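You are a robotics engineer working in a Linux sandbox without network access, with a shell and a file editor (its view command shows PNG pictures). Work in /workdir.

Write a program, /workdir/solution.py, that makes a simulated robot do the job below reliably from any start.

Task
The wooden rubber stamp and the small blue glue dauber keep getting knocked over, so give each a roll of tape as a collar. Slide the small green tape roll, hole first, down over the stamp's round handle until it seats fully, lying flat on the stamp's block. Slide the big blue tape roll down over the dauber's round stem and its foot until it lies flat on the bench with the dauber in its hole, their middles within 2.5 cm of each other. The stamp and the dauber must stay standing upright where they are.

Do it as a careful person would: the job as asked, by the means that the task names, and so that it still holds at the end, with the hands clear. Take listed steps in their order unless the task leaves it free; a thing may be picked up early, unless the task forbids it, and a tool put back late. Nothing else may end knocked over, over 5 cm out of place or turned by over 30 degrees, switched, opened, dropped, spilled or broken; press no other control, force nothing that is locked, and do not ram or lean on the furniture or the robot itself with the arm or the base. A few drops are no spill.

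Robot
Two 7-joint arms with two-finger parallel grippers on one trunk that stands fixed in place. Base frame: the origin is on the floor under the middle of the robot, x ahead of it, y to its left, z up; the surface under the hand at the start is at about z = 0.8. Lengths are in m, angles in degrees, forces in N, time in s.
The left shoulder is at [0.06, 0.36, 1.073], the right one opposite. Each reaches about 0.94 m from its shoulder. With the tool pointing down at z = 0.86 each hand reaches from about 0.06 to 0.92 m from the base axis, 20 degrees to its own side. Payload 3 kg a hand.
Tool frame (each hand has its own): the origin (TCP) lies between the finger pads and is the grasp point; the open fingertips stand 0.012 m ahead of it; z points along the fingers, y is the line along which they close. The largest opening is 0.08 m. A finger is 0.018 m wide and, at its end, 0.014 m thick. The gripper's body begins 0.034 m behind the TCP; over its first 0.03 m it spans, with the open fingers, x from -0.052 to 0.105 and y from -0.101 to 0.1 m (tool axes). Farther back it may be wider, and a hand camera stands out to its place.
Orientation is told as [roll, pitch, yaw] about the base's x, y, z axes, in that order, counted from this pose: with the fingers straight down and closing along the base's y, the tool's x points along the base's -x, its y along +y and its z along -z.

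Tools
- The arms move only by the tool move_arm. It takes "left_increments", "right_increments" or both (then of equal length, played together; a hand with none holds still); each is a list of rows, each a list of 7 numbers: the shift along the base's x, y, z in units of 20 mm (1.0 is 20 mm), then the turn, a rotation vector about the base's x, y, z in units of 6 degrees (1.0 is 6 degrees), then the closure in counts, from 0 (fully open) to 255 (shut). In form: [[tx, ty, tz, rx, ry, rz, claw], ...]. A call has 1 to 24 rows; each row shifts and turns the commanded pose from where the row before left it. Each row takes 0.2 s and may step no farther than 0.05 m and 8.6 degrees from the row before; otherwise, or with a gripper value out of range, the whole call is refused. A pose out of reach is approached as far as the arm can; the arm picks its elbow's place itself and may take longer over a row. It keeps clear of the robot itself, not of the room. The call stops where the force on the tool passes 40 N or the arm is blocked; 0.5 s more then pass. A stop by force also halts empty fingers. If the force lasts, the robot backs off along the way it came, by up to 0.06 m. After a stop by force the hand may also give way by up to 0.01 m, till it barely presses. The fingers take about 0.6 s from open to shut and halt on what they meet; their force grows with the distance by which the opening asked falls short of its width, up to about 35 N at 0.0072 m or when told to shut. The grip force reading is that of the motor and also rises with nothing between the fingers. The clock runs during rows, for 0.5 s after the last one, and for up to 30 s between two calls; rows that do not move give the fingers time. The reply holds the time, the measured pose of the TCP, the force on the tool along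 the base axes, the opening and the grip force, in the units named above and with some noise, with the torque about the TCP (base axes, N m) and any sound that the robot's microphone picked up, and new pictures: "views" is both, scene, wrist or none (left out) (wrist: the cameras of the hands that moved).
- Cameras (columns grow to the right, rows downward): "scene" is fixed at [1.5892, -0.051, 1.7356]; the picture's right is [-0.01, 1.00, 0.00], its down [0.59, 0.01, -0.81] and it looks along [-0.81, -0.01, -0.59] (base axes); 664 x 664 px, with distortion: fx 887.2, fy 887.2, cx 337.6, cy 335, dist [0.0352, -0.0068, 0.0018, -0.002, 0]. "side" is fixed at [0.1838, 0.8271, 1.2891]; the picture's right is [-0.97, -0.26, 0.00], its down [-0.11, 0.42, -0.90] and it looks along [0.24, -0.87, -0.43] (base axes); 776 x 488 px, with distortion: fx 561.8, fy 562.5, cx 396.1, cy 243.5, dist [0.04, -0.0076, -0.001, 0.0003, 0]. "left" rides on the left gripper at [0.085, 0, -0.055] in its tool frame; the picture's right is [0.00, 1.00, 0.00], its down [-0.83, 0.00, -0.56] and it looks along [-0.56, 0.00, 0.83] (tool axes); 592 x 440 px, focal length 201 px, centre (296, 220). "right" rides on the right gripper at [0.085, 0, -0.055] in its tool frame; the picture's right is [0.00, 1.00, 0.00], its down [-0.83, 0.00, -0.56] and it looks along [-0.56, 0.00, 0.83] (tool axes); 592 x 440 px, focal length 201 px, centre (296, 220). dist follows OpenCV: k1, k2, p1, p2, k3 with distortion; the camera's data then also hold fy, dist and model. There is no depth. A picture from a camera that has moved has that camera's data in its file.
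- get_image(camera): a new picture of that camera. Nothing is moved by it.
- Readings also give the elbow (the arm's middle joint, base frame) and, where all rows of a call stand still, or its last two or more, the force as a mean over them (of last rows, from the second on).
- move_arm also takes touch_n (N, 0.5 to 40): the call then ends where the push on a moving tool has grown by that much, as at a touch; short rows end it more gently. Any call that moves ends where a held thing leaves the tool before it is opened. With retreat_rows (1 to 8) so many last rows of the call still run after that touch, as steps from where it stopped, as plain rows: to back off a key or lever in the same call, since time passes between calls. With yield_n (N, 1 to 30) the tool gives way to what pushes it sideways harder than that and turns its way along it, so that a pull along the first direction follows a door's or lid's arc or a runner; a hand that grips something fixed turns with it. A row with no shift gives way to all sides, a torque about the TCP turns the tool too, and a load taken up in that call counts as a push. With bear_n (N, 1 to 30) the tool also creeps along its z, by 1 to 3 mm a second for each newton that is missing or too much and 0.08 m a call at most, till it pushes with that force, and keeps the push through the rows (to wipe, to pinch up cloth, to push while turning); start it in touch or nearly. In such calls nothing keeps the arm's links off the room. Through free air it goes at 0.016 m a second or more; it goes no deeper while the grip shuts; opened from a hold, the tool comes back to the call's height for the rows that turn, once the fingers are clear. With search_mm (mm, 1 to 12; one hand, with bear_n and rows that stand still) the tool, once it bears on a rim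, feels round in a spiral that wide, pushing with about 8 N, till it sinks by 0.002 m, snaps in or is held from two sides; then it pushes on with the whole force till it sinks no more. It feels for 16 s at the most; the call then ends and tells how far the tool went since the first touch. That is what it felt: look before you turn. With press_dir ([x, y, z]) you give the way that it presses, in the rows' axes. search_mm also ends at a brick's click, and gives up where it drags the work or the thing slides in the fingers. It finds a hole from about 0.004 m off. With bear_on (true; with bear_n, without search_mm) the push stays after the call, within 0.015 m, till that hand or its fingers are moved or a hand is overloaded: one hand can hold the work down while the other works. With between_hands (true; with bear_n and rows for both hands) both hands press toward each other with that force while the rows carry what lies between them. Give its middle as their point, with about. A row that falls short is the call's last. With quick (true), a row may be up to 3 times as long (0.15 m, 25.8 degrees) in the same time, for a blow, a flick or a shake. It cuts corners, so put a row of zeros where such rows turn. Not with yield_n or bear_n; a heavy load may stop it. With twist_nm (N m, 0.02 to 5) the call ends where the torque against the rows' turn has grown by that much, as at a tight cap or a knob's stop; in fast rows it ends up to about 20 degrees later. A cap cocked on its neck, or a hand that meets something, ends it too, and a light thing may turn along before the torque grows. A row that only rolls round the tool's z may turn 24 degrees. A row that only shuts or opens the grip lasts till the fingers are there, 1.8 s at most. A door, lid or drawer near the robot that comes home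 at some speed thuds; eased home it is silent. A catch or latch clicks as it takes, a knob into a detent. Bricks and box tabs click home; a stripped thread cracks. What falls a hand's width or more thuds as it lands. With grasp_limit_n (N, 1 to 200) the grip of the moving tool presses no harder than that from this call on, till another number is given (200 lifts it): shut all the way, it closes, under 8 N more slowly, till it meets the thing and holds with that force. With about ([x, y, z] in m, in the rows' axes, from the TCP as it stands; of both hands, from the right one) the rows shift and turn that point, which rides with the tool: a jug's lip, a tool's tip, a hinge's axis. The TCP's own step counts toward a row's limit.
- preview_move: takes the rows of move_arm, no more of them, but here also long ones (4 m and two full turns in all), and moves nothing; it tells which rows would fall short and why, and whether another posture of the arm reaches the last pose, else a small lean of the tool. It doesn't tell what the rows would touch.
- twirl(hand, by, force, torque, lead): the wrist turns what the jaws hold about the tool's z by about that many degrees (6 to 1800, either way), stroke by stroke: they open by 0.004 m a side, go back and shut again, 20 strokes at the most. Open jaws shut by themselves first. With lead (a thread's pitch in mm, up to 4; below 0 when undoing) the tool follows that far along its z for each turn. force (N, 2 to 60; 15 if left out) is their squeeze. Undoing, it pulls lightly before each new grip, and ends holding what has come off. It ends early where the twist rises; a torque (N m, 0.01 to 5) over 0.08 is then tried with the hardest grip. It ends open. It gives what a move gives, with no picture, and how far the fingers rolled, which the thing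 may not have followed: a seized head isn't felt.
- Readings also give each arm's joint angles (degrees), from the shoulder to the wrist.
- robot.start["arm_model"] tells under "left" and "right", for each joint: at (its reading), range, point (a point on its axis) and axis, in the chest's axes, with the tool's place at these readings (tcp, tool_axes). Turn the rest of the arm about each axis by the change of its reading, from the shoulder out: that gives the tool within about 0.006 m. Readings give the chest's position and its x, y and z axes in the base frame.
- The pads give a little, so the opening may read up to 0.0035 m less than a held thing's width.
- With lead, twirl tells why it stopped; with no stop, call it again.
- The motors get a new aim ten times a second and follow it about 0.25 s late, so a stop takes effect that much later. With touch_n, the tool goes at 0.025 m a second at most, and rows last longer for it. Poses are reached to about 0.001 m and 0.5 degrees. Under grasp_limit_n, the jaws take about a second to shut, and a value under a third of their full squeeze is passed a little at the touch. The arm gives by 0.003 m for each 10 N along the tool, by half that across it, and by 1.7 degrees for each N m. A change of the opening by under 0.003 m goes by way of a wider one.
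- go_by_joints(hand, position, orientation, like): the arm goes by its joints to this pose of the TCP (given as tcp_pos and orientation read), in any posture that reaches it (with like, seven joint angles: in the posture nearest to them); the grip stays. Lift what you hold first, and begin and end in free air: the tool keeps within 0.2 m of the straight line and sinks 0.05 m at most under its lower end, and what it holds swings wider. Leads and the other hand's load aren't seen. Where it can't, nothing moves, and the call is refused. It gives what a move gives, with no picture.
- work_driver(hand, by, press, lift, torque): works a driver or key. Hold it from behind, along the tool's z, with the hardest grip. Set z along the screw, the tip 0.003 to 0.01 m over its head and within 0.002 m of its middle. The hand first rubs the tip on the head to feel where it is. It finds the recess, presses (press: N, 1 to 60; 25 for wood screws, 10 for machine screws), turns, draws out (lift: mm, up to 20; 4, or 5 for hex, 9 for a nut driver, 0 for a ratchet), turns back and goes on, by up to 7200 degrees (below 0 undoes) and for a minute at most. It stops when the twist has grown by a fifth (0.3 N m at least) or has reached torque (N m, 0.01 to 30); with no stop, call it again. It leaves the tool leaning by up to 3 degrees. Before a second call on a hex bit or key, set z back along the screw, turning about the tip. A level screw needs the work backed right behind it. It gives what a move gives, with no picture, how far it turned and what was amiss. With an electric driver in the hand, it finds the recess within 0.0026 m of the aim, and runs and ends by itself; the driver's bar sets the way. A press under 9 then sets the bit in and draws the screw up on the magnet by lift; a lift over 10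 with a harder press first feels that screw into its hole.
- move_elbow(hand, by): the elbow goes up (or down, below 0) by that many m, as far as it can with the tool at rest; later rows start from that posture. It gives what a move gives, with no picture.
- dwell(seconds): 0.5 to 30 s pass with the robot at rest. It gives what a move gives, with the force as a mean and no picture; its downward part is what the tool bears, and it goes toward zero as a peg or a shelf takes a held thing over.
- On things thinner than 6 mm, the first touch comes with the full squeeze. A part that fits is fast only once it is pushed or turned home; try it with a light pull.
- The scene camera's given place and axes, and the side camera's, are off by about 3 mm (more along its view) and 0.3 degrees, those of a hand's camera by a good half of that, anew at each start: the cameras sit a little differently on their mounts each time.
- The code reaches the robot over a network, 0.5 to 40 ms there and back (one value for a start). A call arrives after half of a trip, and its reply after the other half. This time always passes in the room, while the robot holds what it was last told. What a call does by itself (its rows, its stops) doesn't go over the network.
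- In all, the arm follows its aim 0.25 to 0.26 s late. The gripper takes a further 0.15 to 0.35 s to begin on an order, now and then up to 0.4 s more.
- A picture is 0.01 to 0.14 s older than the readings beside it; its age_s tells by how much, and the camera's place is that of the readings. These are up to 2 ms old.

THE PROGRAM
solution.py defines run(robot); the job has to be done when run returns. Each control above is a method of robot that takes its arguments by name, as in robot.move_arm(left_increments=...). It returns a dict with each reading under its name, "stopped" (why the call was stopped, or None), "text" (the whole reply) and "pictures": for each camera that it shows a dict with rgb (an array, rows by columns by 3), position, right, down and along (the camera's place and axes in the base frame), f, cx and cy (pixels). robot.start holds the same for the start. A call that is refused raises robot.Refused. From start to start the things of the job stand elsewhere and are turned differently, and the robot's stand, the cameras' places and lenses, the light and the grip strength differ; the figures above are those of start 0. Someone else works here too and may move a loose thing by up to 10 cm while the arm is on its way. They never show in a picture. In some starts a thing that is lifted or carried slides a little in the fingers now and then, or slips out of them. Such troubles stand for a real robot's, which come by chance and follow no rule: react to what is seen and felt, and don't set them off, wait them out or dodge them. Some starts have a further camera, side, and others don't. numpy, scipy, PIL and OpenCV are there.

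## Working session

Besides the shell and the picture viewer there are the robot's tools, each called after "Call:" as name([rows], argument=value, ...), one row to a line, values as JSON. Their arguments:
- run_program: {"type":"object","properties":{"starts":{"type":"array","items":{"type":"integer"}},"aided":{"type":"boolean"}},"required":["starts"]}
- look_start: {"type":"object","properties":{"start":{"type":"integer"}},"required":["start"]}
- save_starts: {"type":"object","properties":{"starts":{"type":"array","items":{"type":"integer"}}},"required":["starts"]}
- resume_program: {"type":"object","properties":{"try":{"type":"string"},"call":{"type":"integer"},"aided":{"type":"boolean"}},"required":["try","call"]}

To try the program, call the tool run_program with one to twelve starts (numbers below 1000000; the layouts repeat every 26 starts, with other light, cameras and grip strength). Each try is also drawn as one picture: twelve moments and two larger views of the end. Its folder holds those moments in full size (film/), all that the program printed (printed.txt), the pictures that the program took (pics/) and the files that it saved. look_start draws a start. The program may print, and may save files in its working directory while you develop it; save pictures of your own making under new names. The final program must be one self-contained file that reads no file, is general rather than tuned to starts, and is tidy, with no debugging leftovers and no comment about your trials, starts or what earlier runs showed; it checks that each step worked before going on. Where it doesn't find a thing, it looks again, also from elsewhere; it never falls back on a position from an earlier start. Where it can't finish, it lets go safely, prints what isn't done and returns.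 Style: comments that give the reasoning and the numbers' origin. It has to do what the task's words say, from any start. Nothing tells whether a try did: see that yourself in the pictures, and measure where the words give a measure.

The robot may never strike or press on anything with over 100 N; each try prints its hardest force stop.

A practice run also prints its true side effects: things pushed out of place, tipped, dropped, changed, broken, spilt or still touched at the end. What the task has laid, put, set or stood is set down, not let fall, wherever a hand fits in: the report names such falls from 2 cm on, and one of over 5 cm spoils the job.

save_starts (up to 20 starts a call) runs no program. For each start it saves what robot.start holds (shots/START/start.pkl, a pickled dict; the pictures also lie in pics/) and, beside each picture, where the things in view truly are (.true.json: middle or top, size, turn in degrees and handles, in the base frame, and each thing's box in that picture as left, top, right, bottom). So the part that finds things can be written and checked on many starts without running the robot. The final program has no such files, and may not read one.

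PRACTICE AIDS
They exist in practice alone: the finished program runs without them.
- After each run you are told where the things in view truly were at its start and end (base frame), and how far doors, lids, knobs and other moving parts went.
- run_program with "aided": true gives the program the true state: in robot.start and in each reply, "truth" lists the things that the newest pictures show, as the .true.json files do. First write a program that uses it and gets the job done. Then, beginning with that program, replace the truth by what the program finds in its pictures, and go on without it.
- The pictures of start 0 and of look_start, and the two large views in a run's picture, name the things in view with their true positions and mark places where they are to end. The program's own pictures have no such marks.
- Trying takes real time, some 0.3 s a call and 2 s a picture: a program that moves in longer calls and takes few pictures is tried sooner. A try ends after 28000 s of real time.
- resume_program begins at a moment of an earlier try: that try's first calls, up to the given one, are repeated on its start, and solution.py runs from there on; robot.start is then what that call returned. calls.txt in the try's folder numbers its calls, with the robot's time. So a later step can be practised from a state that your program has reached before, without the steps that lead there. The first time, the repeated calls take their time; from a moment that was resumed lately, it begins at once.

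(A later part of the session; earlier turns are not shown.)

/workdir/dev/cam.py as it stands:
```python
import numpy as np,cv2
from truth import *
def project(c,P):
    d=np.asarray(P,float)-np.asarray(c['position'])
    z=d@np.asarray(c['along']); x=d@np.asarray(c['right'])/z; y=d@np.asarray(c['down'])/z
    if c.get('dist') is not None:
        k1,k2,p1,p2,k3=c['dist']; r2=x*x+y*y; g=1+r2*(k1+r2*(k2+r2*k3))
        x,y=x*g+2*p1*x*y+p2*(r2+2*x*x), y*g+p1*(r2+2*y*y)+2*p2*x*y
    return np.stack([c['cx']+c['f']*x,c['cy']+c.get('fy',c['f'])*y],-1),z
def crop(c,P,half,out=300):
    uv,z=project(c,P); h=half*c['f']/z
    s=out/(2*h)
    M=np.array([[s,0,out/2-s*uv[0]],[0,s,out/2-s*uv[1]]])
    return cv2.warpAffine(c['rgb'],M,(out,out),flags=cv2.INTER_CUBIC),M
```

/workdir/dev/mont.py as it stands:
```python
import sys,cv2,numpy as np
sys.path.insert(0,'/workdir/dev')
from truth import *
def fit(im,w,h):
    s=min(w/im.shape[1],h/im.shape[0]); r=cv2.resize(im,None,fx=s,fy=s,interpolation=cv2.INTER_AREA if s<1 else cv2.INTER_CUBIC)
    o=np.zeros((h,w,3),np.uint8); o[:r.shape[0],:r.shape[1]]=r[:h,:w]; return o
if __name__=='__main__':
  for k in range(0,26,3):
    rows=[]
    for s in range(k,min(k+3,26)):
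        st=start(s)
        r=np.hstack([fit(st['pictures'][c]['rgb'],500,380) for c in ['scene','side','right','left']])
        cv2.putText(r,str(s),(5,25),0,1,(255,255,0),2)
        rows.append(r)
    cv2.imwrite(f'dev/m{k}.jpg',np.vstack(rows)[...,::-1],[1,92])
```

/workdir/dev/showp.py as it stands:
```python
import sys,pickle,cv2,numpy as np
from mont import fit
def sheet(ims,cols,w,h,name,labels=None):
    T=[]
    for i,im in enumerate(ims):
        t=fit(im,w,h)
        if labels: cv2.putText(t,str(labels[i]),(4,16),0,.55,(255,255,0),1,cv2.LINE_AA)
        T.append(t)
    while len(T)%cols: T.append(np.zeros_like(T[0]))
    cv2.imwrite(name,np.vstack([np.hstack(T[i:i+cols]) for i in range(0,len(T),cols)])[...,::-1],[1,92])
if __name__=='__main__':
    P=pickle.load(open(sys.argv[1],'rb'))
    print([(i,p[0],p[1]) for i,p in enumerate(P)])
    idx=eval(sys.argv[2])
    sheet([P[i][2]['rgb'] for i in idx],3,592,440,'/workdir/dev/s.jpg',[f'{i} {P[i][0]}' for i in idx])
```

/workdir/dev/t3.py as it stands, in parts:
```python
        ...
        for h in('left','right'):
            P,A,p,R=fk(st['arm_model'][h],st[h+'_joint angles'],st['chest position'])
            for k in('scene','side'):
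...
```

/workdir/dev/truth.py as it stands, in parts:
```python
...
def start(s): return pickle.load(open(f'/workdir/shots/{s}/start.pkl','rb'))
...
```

View /workdir/dev/s.jpg

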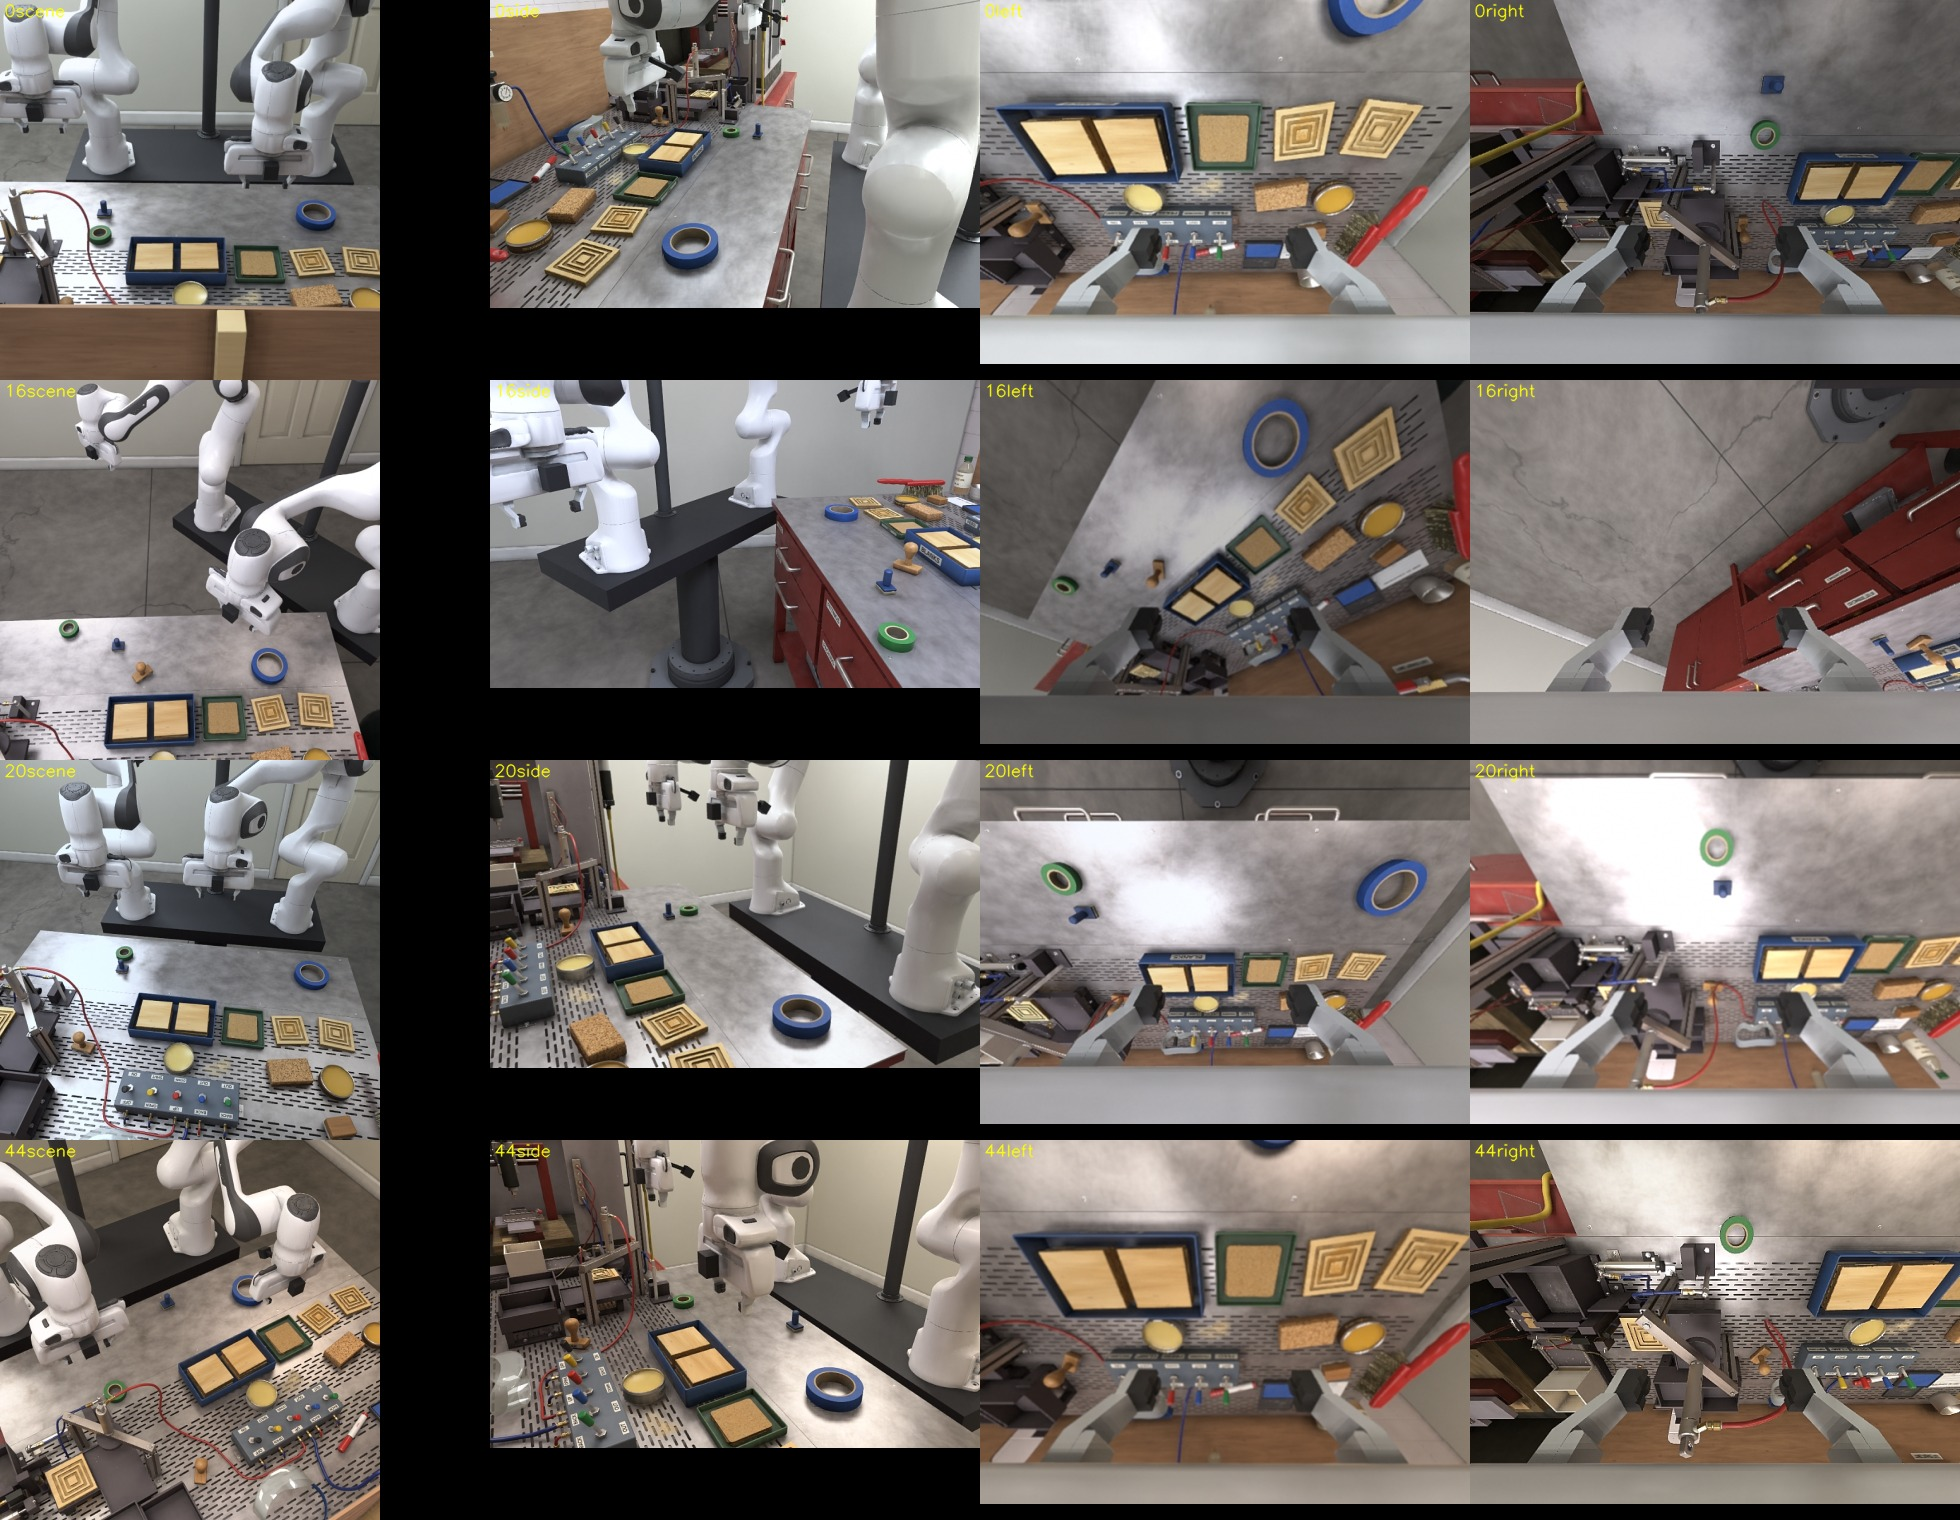

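```bash
cd /workdir; mkdir -p src; cat > dev/z4.py <<'E'
from vv import *
from bench import *
import collections
print(collections.Counter((k,c.get('model'),c['rgb'].shape,'dist' in c) for s in range(78) for k,c in start(s)['pictures'].items()).most_common(12))
print(sorted({round(start(s)['pictures']['left']['f']) for s in range(78)}))
P=pickle.load(open('runs/003_start2/pics.pkl','rb'))
Q=pickle.load(open('runs/007_start5/pics.pkl','rb'))
print([(i,p[0],p[1]) for i,p in enumerate(Q)])
ims=[]
def T(p,n): return [t for t in p[3]['truth'] if t['name']==n][0]['centre']
for p,n in [(P[9],'rubber stamp'),(P[11],'rubber stamp'),(P[12],'rubber stamp'),(P[4],'blue glue dauber'),(P[5],'blue glue dauber'),(P[6],'blue glue dauber')]:
    ims.append(crop(p[2],T(p,n),.06,440)[0])
ims+= [Q[i][2]['rgb'] for i in (1,6,7,8,18,20)]
sheet(ims,3,592,440,'dev/s.jpg')
E
python3 dev/z4.py
```

```text
[(('scene', 'radial', (664, 664, 3), True), 78), (('right', None, (440, 592, 3), False), 78), (('left', None, (440, 592, 3), False), 78), (('side', 'radial', (488, 776, 3), True), 78)]
[201]
[(0, 'G', 'right'), (1, 'G', 'right'), (2, 'G', 'right'), (3, 'Gc', 'right'), (4, 'Gc', 'side'), (5, 'Gh', 'right'), (6, 'GS', 'right'), (7, 'GS', 'right'), (8, 'GS', 'right'), (9, 'GS', 'right'), (10, 'GS', 'side'), (11, 'Go', 'right'), (12, 'Go', 'right'), (13, 'B', 'left'), (14, 'B', 'left'), (15, 'B', 'left'), (16, 'Bc', 'left'), (17, 'Bh', 'left'), (18, 'Bh', 'left'), (19, 'Bh', 'left'), (20, 'Bh', 'left'), (21, 'Bo', 'left'), (22, 'Bo', 'left')]
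```

View /workdir/dev/s.jpg

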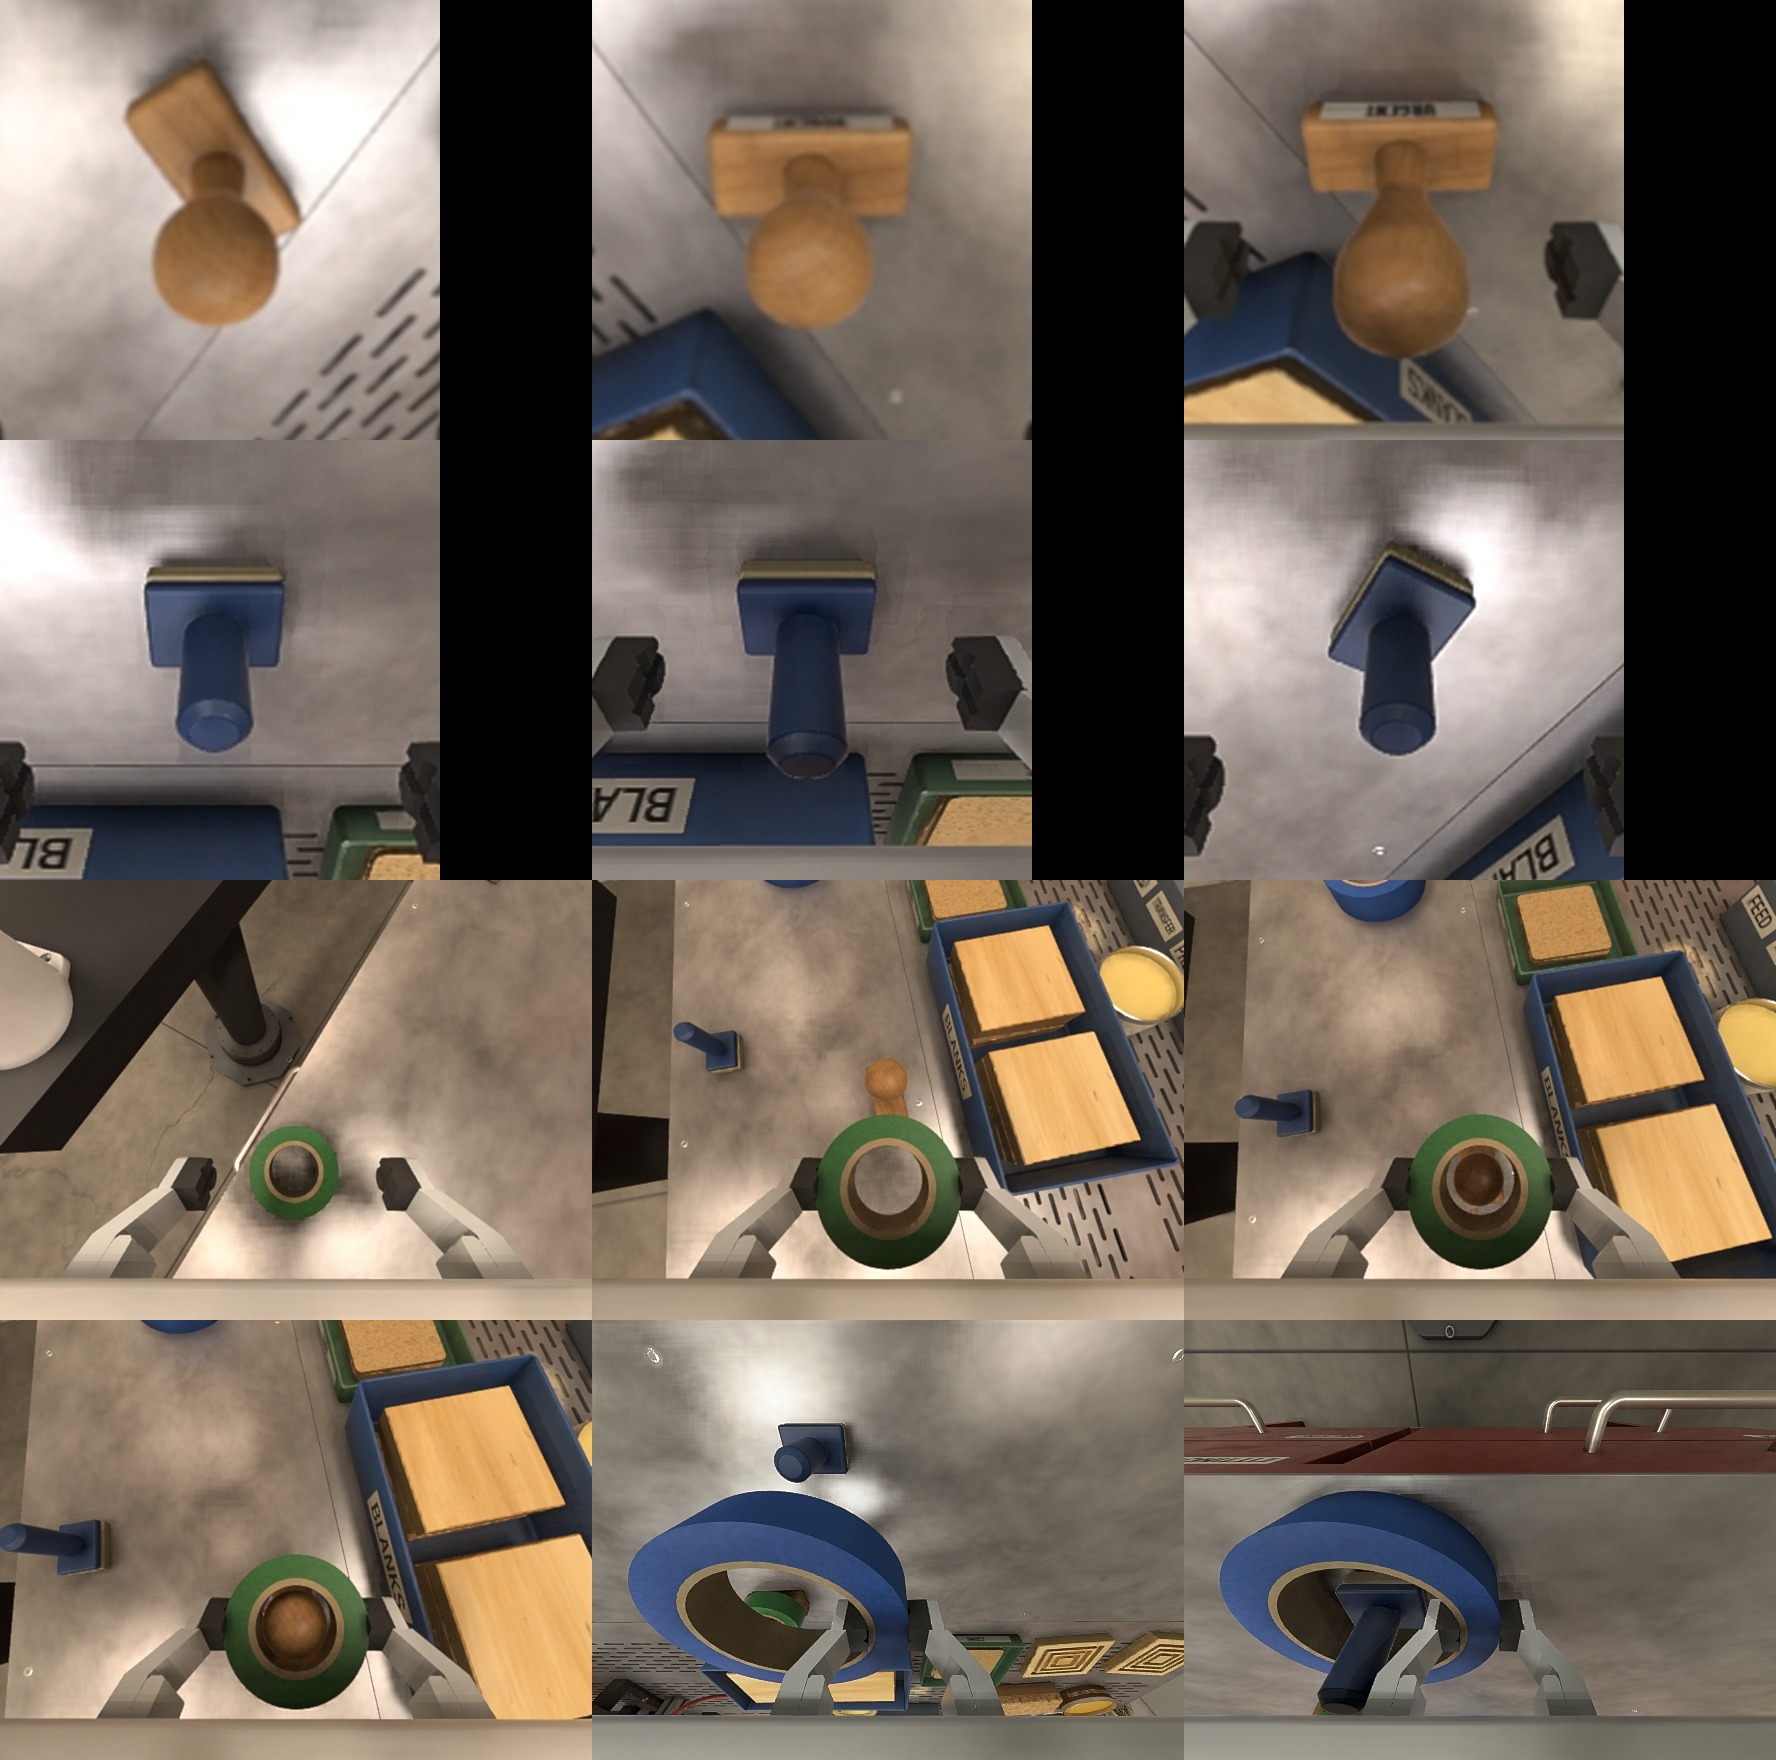

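```bash
cd /workdir; cat > src/a_head.py <<'E'
"""Collar the rubber stamp with the green tape roll, then the glue dauber with the blue one.

The program finds the bench and the four things by colour and outline, plans each grip and each
move against a model of the arms and of the bench's equipment, measures roll and peg once more
with the hand's camera, and lowers the roll by feel.  After every step it looks whether the step
worked, and if not it carries on from wherever the things then are.

Lengths are in metres and angles in degrees, in the robot's base frame unless a comment says
otherwise.  "Peg" is the stamp or the dauber.
"""
import itertools

import cv2
import numpy as np
from scipy.spatial.transform import Rotation

BENCH_Z = 0.8                       # the bench's top, from the task
UP = np.array([0.0, 0.0, 1.0])
HANDS = ("left", "right")


class Setback(Exception):
    """A step did not work; the text says what was seen or felt."""


def turn(axis, degrees):
    return Rotation.from_euler(axis, degrees, degrees=True).as_matrix()


def norm(v):
    return np.linalg.norm(v, axis=-1)


def ramp(x, low, high):
    return np.clip((x - low) / (high - low), 0, 1)


class Pose:
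    """A place p and a rotation matrix R."""

    def __init__(self, p, R=np.eye(3)):
        self.p, self.R = np.array(p, float), np.array(R, float)

    def __call__(self, points):
        return np.asarray(points) @ self.R.T + self.p

    def __mul__(self, other):
        return Pose(self(other.p), self.R @ other.R)

    def inverse(self):
        return Pose(-self.p @ self.R, self.R.T)

    @property
    def tilt(self):
        return np.degrees(np.arccos(np.clip(self.R[2, 2], -1, 1)))


E
cat > src/b_vision.py <<'E'
# ---------------------------------------------------------------------------------------------
# The things.  Their sizes were measured on close pictures; each has its origin in the middle of
# its underside.
# ---------------------------------------------------------------------------------------------

def turned_part(*profile):
    """Points on a convex solid of revolution, given as (radius, height) pairs."""
    angles = np.linspace(0, 2 * np.pi, 48, endpoint=False)
    return np.array([(r * np.cos(a), r * np.sin(a), z) for r, z in profile for a in angles])


def box_part(xs, ys, zs):
    return np.array(list(itertools.product(xs, ys, zs)), float)


class Thing:
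    """parts are the convex pieces that have the thing's colour; radius and height bound it.
    A roll also has a hole, lined by a cardboard core of the outer radius core."""

    def __init__(self, name, colour, radius, height, parts=None, hole=0.0, core=0.0):
        self.name, self.colour, self.radius, self.height = name, colour, radius, height
        self.parts = parts or [turned_part((radius, 0), (radius, height))]
        self.hole, self.core = hole, core
        self.middle = UP * height / 2


GREEN = Thing("green tape roll", "green", 0.031, 0.019, hole=0.0175, core=0.0205)
BLUE = Thing("blue tape roll", "blue", 0.056, 0.025, hole=0.038, core=0.041)
BLOCK_TOP = 0.0165                  # of the stamp's block, where the green roll comes to lie
STAMP = Thing("rubber stamp", "wood", 0.034, 0.078, [
    box_part((-0.0305, 0.0305), (-0.013, 0.013), (0.004, BLOCK_TOP)),
    turned_part((0.009, BLOCK_TOP), (0.007, 0.034)),
    turned_part((0.007, 0.036), (0.0148, 0.056), (0.016, 0.061), (0.0158, 0.066),
                (0.0138, 0.071), (0.01, 0.075), (0.005, 0.0775))])
DAUBER = Thing("glue dauber", "blue", 0.025, 0.052, [
    box_part((-0.02, 0.02), (-0.015, 0.015), (0.01, 0.014)),
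    turned_part((0.009, 0.014), (0.009, 0.049), (0.0065, 0.052))])


# ---------------------------------------------------------------------------------------------
# Seeing
# ---------------------------------------------------------------------------------------------

class View:
    """One picture with its camera, and for each pixel how surely it has each colour."""

    def __init__(self, camera, picture):
        self.camera = camera
        self.origin = np.array(picture["position"], float)
        self.axes = np.array([picture[k] for k in ("right", "down", "along")], float)
        self.focal = np.array([picture["f"], picture.get("fy") or picture["f"]], float)
        self.centre = np.array([picture["cx"], picture["cy"]]) - 0.5    # as an array index
        self.dist = picture.get("dist")
        self.rgb = cv2.GaussianBlur(np.asarray(picture["rgb"], np.float32), (0, 0), 0.6)
        self.free = np.ones(self.rgb.shape[:2], np.float32)             # 0 where hidden
        # Ratios between the channels don't depend on the brightness (the 10 damps the grain in
        # the dark), and the grey bench and robot tell the colour cast.
        red, green, blue = np.log(self.rgb + 10).transpose(2, 0, 1)
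        a, b = red - green, blue - green
        lit = (self.rgb[..., 1] > 40) & (self.rgb.max(axis=2) < 250)
        for limit in (0.2, 0.1):
            grey = lit & (abs(a) < limit) & (abs(b) < limit)
            if grey.any():
                a, b = a - np.median(a[grey]), b - np.median(b[grey])
        # Each ramp is centred about half way from grey to the measured (a, b): green tape
        # (-0.4, -0.35), blue tape and dauber (-0.25, 0.4), wood (0.2, -0.35), hose (0.8, 0).
        self.colour = {
            "green": ramp(np.minimum(-a, -b), 0.05, 0.15),
            "blue": ramp(b - a, 0.22, 0.38) * ramp(b, 0.08, 0.16) * ramp(-a, -0.02, 0.04),
            "wood": (ramp(a - b, 0.2, 0.36) * ramp(a, 0.04, 0.1) * ramp(-b - 0.4 * a, 0.02, 0.1)
                     * ramp(b, -0.95, -0.75)),
            "red": ramp(a, 0.2, 0.4) * ramp(a + b, 0.1, 0.3)}

    def distort(self, xy):
        if self.dist is None:
            return xy
        k1, k2, p1, p2, k3 = self.dist
        x, y = xy[..., 0], xy[..., 1]
        r2 = np.minimum(x * x + y * y, 2)       # the polynomial folds back far outside the picture
        gain = 1 + r2 * (k1 + r2 * (k2 + r2 * k3))
        return np.stack([x * gain + 2 * p1 * x * y + p2 * (r2 + 2 * x * x),
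                         y * gain + 2 * p2 * x * y + p1 * (r2 + 2 * y * y)], -1)

    def project(self, points):
        """The pixels of points, and the pixels per metre there (below 0 behind the camera)."""
        local = (np.asarray(points) - self.origin) @ self.axes.T
        ahead = local[..., 2] > 0.01
        depth = np.where(ahead, local[..., 2], -1)
        uv = self.distort(local[..., :2] / depth[..., None]) * self.focal + self.centre
        return np.where(ahead[..., None], np.clip(uv, -5000, 5000), -5000), self.focal[0] / depth

    def on_level(self, uv, z):
        """Where the rays of pixels come down to the height z (far away if they never do)."""
        xy = seen = (np.asarray(uv) - self.centre) / self.focal
        for _ in range(4):
            xy = xy + seen - self.distort(xy)
        rays = xy @ self.axes[:2] + self.axes[2]
        return self.origin + rays * (z - self.origin[2]) / np.minimum(rays[..., 2:], -1e-4)

    def hide(self, points):
        """Leave out what lies behind this convex solid."""
        uv, scale = self.project(points)
        if (scale > 0).all():
            cv2.fillConvexPoly(self.free, cv2.convexHull(np.round(uv).astype(np.int32)), 0)


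def sample(image, uv, outside=0):
    """The image's values at the pixels uv, of any shape (..., 2)."""
    uv = np.asarray(uv, np.float32)
    grid = uv.reshape(len(uv) if uv.ndim > 1 else 1, -1, 2)
    values = cv2.remap(image, grid, None, cv2.INTER_LINEAR, borderValue=outside)
    return values.reshape(uv.shape[:-1] + image.shape[2:])


def crop(image, corner, size):
    shift = np.array([[1, 0, -corner[0]], [0, 1, -corner[1]]], float)
    return cv2.warpAffine(image, shift, (int(size[0]), int(size[1])), flags=cv2.INTER_NEAREST)


def polygons(view, thing, pose):
    """The thing's look as convex polygons: (corners on the thing, their pixels, sign), with the
    sign 1 for a coloured part and -1 for a roll's core and hole."""
    shapes = [(part, 1) for part in thing.parts]
    eye = pose.inverse()(view.origin)[2]
    if thing.core and not -0.005 < eye < thing.height + 0.005:
        shapes.append((turned_part((thing.core, thing.height if eye > 0 else 0)), -1))
    found = []
    for points, sign in shapes:
        uv, scale = view.project(pose(points))
        if scale.min() <= 0 or np.ptp(uv, axis=0).max() > 700:
            return []
        order = cv2.convexHull(uv.astype(np.float32), returnPoints=False).ravel()
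        found.append((points[order], uv[order], sign))
    return found


def match(view, thing, pose, slide):
    """Slide the thing's silhouette by up to slide metres in the picture.  Gives the best score
    (the share of its colour inside, less that in a band around), the pose there, and the share
    of the silhouette that is in view."""
    shapes = polygons(view, thing, pose)
    if not shapes:
        return 0.0, pose, 0.0
    middle = pose(thing.middle)
    at, scale = view.project(middle)
    band, reach = max(2, round(0.007 * scale)), int(np.ceil(slide * scale))
    pixels = np.vstack([uv for _, uv, _ in shapes])
    corner = np.floor(pixels.min(axis=0)).astype(int) - band
    size = np.ceil(pixels.max(axis=0)).astype(int) + band + 1 - corner
    inside = np.zeros(size[::-1], np.float32)
    for _, uv, sign in shapes:
        cv2.fillConvexPoly(inside, np.round((uv - corner) * 16).astype(np.int32), max(sign, 0),
                           shift=4)
    around = cv2.dilate(inside, cv2.getStructuringElement(cv2.MORPH_ELLIPSE, (2 * band + 1,) * 2))
    around -= inside
    free = crop(view.free, corner, size)
    in_view = float((inside * free).sum() / max(inside.sum(), 1))
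    if in_view < 0.3:
        return 0.0, pose, 0.0
    stencil = free * (inside / (inside * free).sum() - around / max((around * free).sum(), 1))
    patch = crop(view.colour[thing.colour], corner - reach, size + 2 * reach)
    patch *= crop(view.free, corner - reach, size + 2 * reach)
    _, score, _, best = cv2.minMaxLoc(cv2.matchTemplate(patch, stencil, cv2.TM_CCORR))
    moved = view.on_level(at + np.array(best) - reach, middle[2])
    return score, Pose(pose.p + moved - middle, pose.R), in_view


def outline(view, thing, pose):
    """Points on the thing that lie on the border of its colour in this view, with their pixels
    and the border's normals, which point away from the colour."""
    rims = []
    for points, uv, sign in polygons(view, thing, pose):
        points, uv = np.vstack([points, points[:1]]), np.vstack([uv, uv[:1]])
        sides = np.diff(uv, axis=0)
        normals = sides[:, ::-1] * [1, -1] / np.maximum(norm(sides), 1e-9)[:, None]
        rims.append((points, uv, sign, normals, np.r_[0, np.cumsum(norm(sides))]))
    places, directions = [np.zeros((0, 3))], [np.zeros((0, 2))]
    for rim in rims:
        points, _, sign, normals, along = rim
        stations = np.arange(0.5, along[-1], max(2, along[-1] / 120))
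        on_thing = np.stack([np.interp(stations, along, c) for c in points.T], -1)
        pixels = view.project(pose(on_thing))[0]
        keep = np.ones(len(stations), bool)
        for other in rims:
            if other is not rim and sign > 0 and other[2] > 0:      # covered by another part?
                keep &= ((pixels[:, None] - other[1][:-1]) * other[3]).sum(-1).max(axis=1) > 1
        places.append(on_thing[keep])
        directions.append(sign * normals[np.searchsorted(along, stations) - 1][keep])
    places = np.vstack(places)
    return places, view.project(pose(places))[0], np.vstack(directions)


def edges(view, thing, pose, reach):
    """For each outline point in view, the place within reach metres along its normal where the
    thing's colour ends.  Gives the points, these pixels, the normals and the steps' heights."""
    points, uv, normals = outline(view, thing, pose)
    if len(points):
        around = uv[:, None] + normals[:, None] * np.array([-3, 0, 3])[:, None]
        keep = sample(view.free, around).min(axis=1) > 0.99
        points, uv, normals = points[keep], uv[keep], normals[keep]
    if not len(points):
        return points, uv, normals, np.zeros(0)
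    span = max(3, np.ceil(reach * view.project(pose(thing.middle))[1]))
    offsets = np.arange(-span - 3, span + 3.1, 0.5)
    lines = uv[:, None] + normals[:, None] * offsets[:, None]
    colour = sample(view.colour[thing.colour], lines)
    step = cv2.filter2D(colour, -1, np.array([[1] * 4 + [0] * 5 + [-1] * 4]) / 4)
    step *= cv2.erode(sample(view.free, lines), np.ones((1, 13))) * (abs(offsets) <= span)
    rough = np.argmax(step - 0.3 * abs(offsets) / span, axis=1)
    # The colour finds the right edge, the steepest change of the raw picture its exact place.
    slope = norm(np.gradient(sample(view.rgb, lines), axis=1)) ** 4 + 1e-9
    slope *= abs(offsets - offsets[rough, None]) <= 2
    found = (slope * offsets).sum(axis=1) / slope.sum(axis=1)
    return points, uv + normals * found[:, None], normals, step[np.arange(len(step)), rough]


def fit(views, thing, pose, z_spread=0.003, tilt_spread=0.2, reach=0.008):
    """Fit the thing's outline to its edges in the views, starting at pose, from whose height and
    tilt it may be off by about the spreads.  Gives the pose and the share of the outline in view
    that then lies on an edge (0 if too little of it is in view)."""
    middle, R = pose(thing.middle), pose.R
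    stiffness = np.diag(np.r_[0.1, 0.1, z_spread, np.radians([tilt_spread] * 2 + [30])] ** -2)
    change, share = np.zeros(6), 0.0
    for width in np.geomspace(reach, 0.0015, 7):
        normal, pull, hits = stiffness.copy(), -stiffness @ change, []
        for view in views:
            points, found, normals, steps = edges(view, thing, pose, width)
            if not len(points):
                continue
            world = pose(points)
            uv, scale = view.project(world)
            miss = ((found - uv) * normals).sum(axis=1)
            by_shift = np.stack([((view.project(world + 1e-4 * axis)[0] - uv) * normals).sum(axis=1)
                                 for axis in np.eye(3)], -1) / 1e-4
            jacobian = np.hstack([by_shift, np.cross(world - pose(thing.middle), by_shift)])
            # Neighbours err alike, so an outline counts as 40 points that are good to a pixel.
            weight = ramp(steps, 0.2, 0.6) / (1 + (miss / (0.5 + 0.3 * width * scale)) ** 2) ** 2
            weight *= min(1, 40 / len(points))
            normal += jacobian.T * weight @ jacobian
            pull += jacobian.T * weight @ miss
            hits.extend((steps > 0.3) & (abs(miss) < 1 + 0.001 * scale))
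        if len(hits) < 12:
            return pose, 0.0
        change, share = change + np.linalg.solve(normal, pull), float(np.mean(hits))
        turned = Rotation.from_rotvec(change[3:]).as_matrix() @ R
        pose = Pose(middle + change[:3] - turned @ thing.middle, turned)
    return pose, share


def hide_hand(view, tool, opening):
    """Leave the fingers and the palm out of a hand camera's view (their sizes from the task and
    from these pictures, plus 2 mm for the play in the camera's mount)."""
    for side in (-1, 1):
        def slab(inner, outer, x, z):
            return box_part((-x, x), side * (opening / 2 + np.array([inner, outer])), [z])
        pad_root = slab(-0.003, 0.018, 0.012, -0.011)
        view.hide(tool(np.vstack([slab(-0.003, 0.015, 0.012, 0.014), pad_root])))
        view.hide(tool(np.vstack([pad_root, slab(0.0, 0.031, 0.014, -0.022),
                                  slab(0.0, 0.031, 0.014, -0.045)])))
    view.free[365:] = 0


E
cat > dev/mk.py <<'E'
import glob,sys,types
def source(): return ''.join(open(f).read() for f in sorted(glob.glob('/workdir/src/*.py')))
def load():
    open('/workdir/dev/sol.py','w').write(source())
    import sol; return sol
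E
cat > dev/t5.py <<'E'
from mk import *; S=load()
from sol import *
import pickle,time
from showp import sheet
NM={'insulating tape':GREEN,'masking tape':BLUE,'rubber stamp':STAMP,'blue glue dauber':DAUBER}
def toolpose(r,h): return Pose(r[h+'_tcp_pos'],turn('xyz',r[h+'_orientation'])@np.diag([-1,1,-1]))
def over(v,th,pose,half=.07,out=300):
    im=(v.rgb*(.6+.4*v.free[...,None])).astype('u1'); at,sc=v.project(pose(th.middle)); s=out/(2*half*sc)
    im=cv2.warpAffine(im,np.array([[s,0,out/2-s*at[0]],[0,s,out/2-s*at[1]]]),(out,out),flags=cv2.INTER_CUBIC)
    for p in outline(v,th,pose)[1]: cv2.circle(im,tuple(np.round(((p-at)*s+out/2)*16).astype(int).tolist()),12,(255,0,255),-1,cv2.LINE_AA,4)
    return im
if __name__=='__main__':
  rng=np.random.default_rng(0); ims=[];lab=[]
  want=sys.argv[1]
  for f in ['003_start2','007_start5','007_start31','007_start57','007_start83']:
    for i,(tag,c,pic,r) in enumerate(pickle.load(open(f'runs/{f}/pics.pkl','rb'))):
        if c not in HANDS: continue
        v=None
        for t in r['truth']:
            if t['name'] not in NM or want not in t['name']: continue
            th=NM[t['name']]; true=Pose(np.array(t['centre'])-th.middle,turn('z',t['yaw']))
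            d=norm(pic['position']-true.p)
            if d>.27: continue
            if v is None: v=View(c,pic); hide_hand(v,toolpose(r,c),r[c+'_opening'])
            t0=time.time()
            p,q=fit([v],th,Pose(true.p+[*rng.normal(0,.003,2),0],turn('z',t['yaw']+10)),*( (.01,5) if th.hole else ()))
            print(f[9:],i,tag,round(d,2),((p.p-true.p)*1e3).round(1),'tilt',round(p.tilt),t['tilt'],'q',round(q,2),'m',round(match(v,th,p,.001)[0],2))
            ims.append(over(v,th,p,th.radius*1.7,240)); lab.append(f'{f[9:]} {i} {q:.2f}')
  sheet(ims[:40],8,240,240,'dev/s.jpg',lab)
E
python3 dev/t5.py stamp
```

```text
2 8 S 0.19 [ 0.6 -0.9 -4.7] tilt 0 0 q 0.93 m 0.92
2 9 S 0.2 [-0.2 -0.2 -4.5] tilt 0 0 q 0.99 m 0.9
2 10 S 0.19 [ 1.8 -1.7 -6.9] tilt 0 0 q 0.84 m 0.91
2 11 S 0.2 [ 2.2  3.2 -6.8] tilt 0 0 q 0.97 m 0.93
2 12 S 0.14 [ 1.7  1.4 -5.4] tilt 0 0 q 0.83 m 0.89
2 13 G 0.27 [-0.8 -0.5 -3.3] tilt 0 0 q 0.78 m 0.85
2 14 G 0.23 [ 0.2 -0.3 -4. ] tilt 0 0 q 0.94 m 0.92
2 16 G 0.24 [-4.3 -1.7 -0.6] tilt 0 0 q 0.56 m 0.73
2 17 G 0.22 [-1.1 13.4  0. ] tilt 0 0 q 0.0 m 0.0
2 18 Gc 0.22 [1.2 3.1 0. ] tilt 0 0 q 0.0 m 0.0
2 20 GS 0.23 [-0.4 -0.7 -3.3] tilt 0 0 q 0.98 m 0.89
2 21 GS 0.19 [-0.3 -1.   0.5] tilt 0 0 q 0.59 m 0.52
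2 23 GS 0.14 [ 2.2 -0.3 -5.3] tilt 0 0 q 0.67 m 0.62
2 25 GS 0.13 [ 2.6 -0.4 -5.3] tilt 0 0 q 0.5 m 0.56
2 27 GSo 0.13 [ 2.7 -0.5 -5.4] tilt 0 0 q 0.56 m 0.6
2 29 GSo 0.2 [ 0.4 -0.3 -5. ] tilt 0 0 q 0.64 m 0.61
2 36 P 0.24 [ 0.3  1.4 -0.1] tilt 0 0 q 0.44 m 0.63
5 6 GS 0.21 [ 0.4  0.8 -0.5] tilt 0 0 q 0.64 m 0.8
5 7 GS 0.2 [ 0.  -2.  -1.6] tilt 0 0 q 0.64 m 0.7
5 8 GS 0.17 [ 0.4 -0.9 -0.5] tilt 0 0 q 0.28 m 0.4
5 9 GS 0.13 [0.8 1.9 6.1] tilt 0 0 q 0.55 m 0.81
5 11 Go 0.13 [ 0.4 -0.5  3.8] tilt 0 0 q 0.6 m 0.82
5 12 Go 0.22 [0.9 0.8 6.6] tilt 0 0 q 0.43 m 0.7
5 18 Bh 0.27 [-2.1 10.3  0. ] tilt 0 0 q 0.12 m 0.19
31 6 GS 0.21 [-0.5  0.7 -3.5] tilt 0 0 q 0.67 m 0.8
31 7 GS 0.2 [-0.9 -1.1 -3.9] tilt 0 0 q 0.66 m 0.65
31 8 GS 0.17 [-1.4 -1.6  7.3] tilt 0 0 q 0.58 m 0.69
31 9 GS 0.14 [-1.   1.1  0.9] tilt 0 0 q 0.57 m 0.81
31 11 Go 0.14 [-0.9 -0.5 -1.1] tilt 0 0 q 0.59 m 0.8
31 12 Go 0.22 [-0.8  1.3  2.8] tilt 0 0 q 0.45 m 0.69
31 18 Bh 0.27 [-4.3  1.2 -0.1] tilt 0 0 q 0.17 m 0.11
57 6 GS 0.21 [-3.8  1.1 -0.9] tilt 0 0 q 0.51 m 0.77
57 7 GS 0.2 [-3.8 -0.7 -3.7] tilt 0 0 q 0.58 m 0.66
57 8 GS 0.17 [-3.2  0.1 -2.1] tilt 0 0 q 0.28 m 0.46
57 9 GS 0.14 [ 1.6 -8.6  1.1] tilt 0 0 q 0.25 m 0.44
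57 11 Go 0.14 [-3.5 -0.2  0.6] tilt 0 0 q 0.58 m 0.81
57 12 Go 0.22 [-2.9  1.5  4.4] tilt 0 0 q 0.45 m 0.7
57 18 Bh 0.27 [-2.9  0.9 -0. ] tilt 0 0 q 0.19 m 0.14
83 6 GS 0.21 [ 0.5  1.4 -1.9] tilt 0 0 q 0.86 m 0.91
83 7 GS 0.2 [1.1 1.2 1.8] tilt 0 0 q 1.0 m 0.0
83 8 Go 0.2 [ 0.5  0.7 -3.1] tilt 0 0 q 0.83 m 0.9
83 9 Go 0.22 [ 0.3  0.9 -2.5] tilt 0 0 q 0.84 m 0.9
83 15 Bh 0.27 [-6.6  0.2 -0.8] tilt 0 0 q 0.38 m 0.49
```

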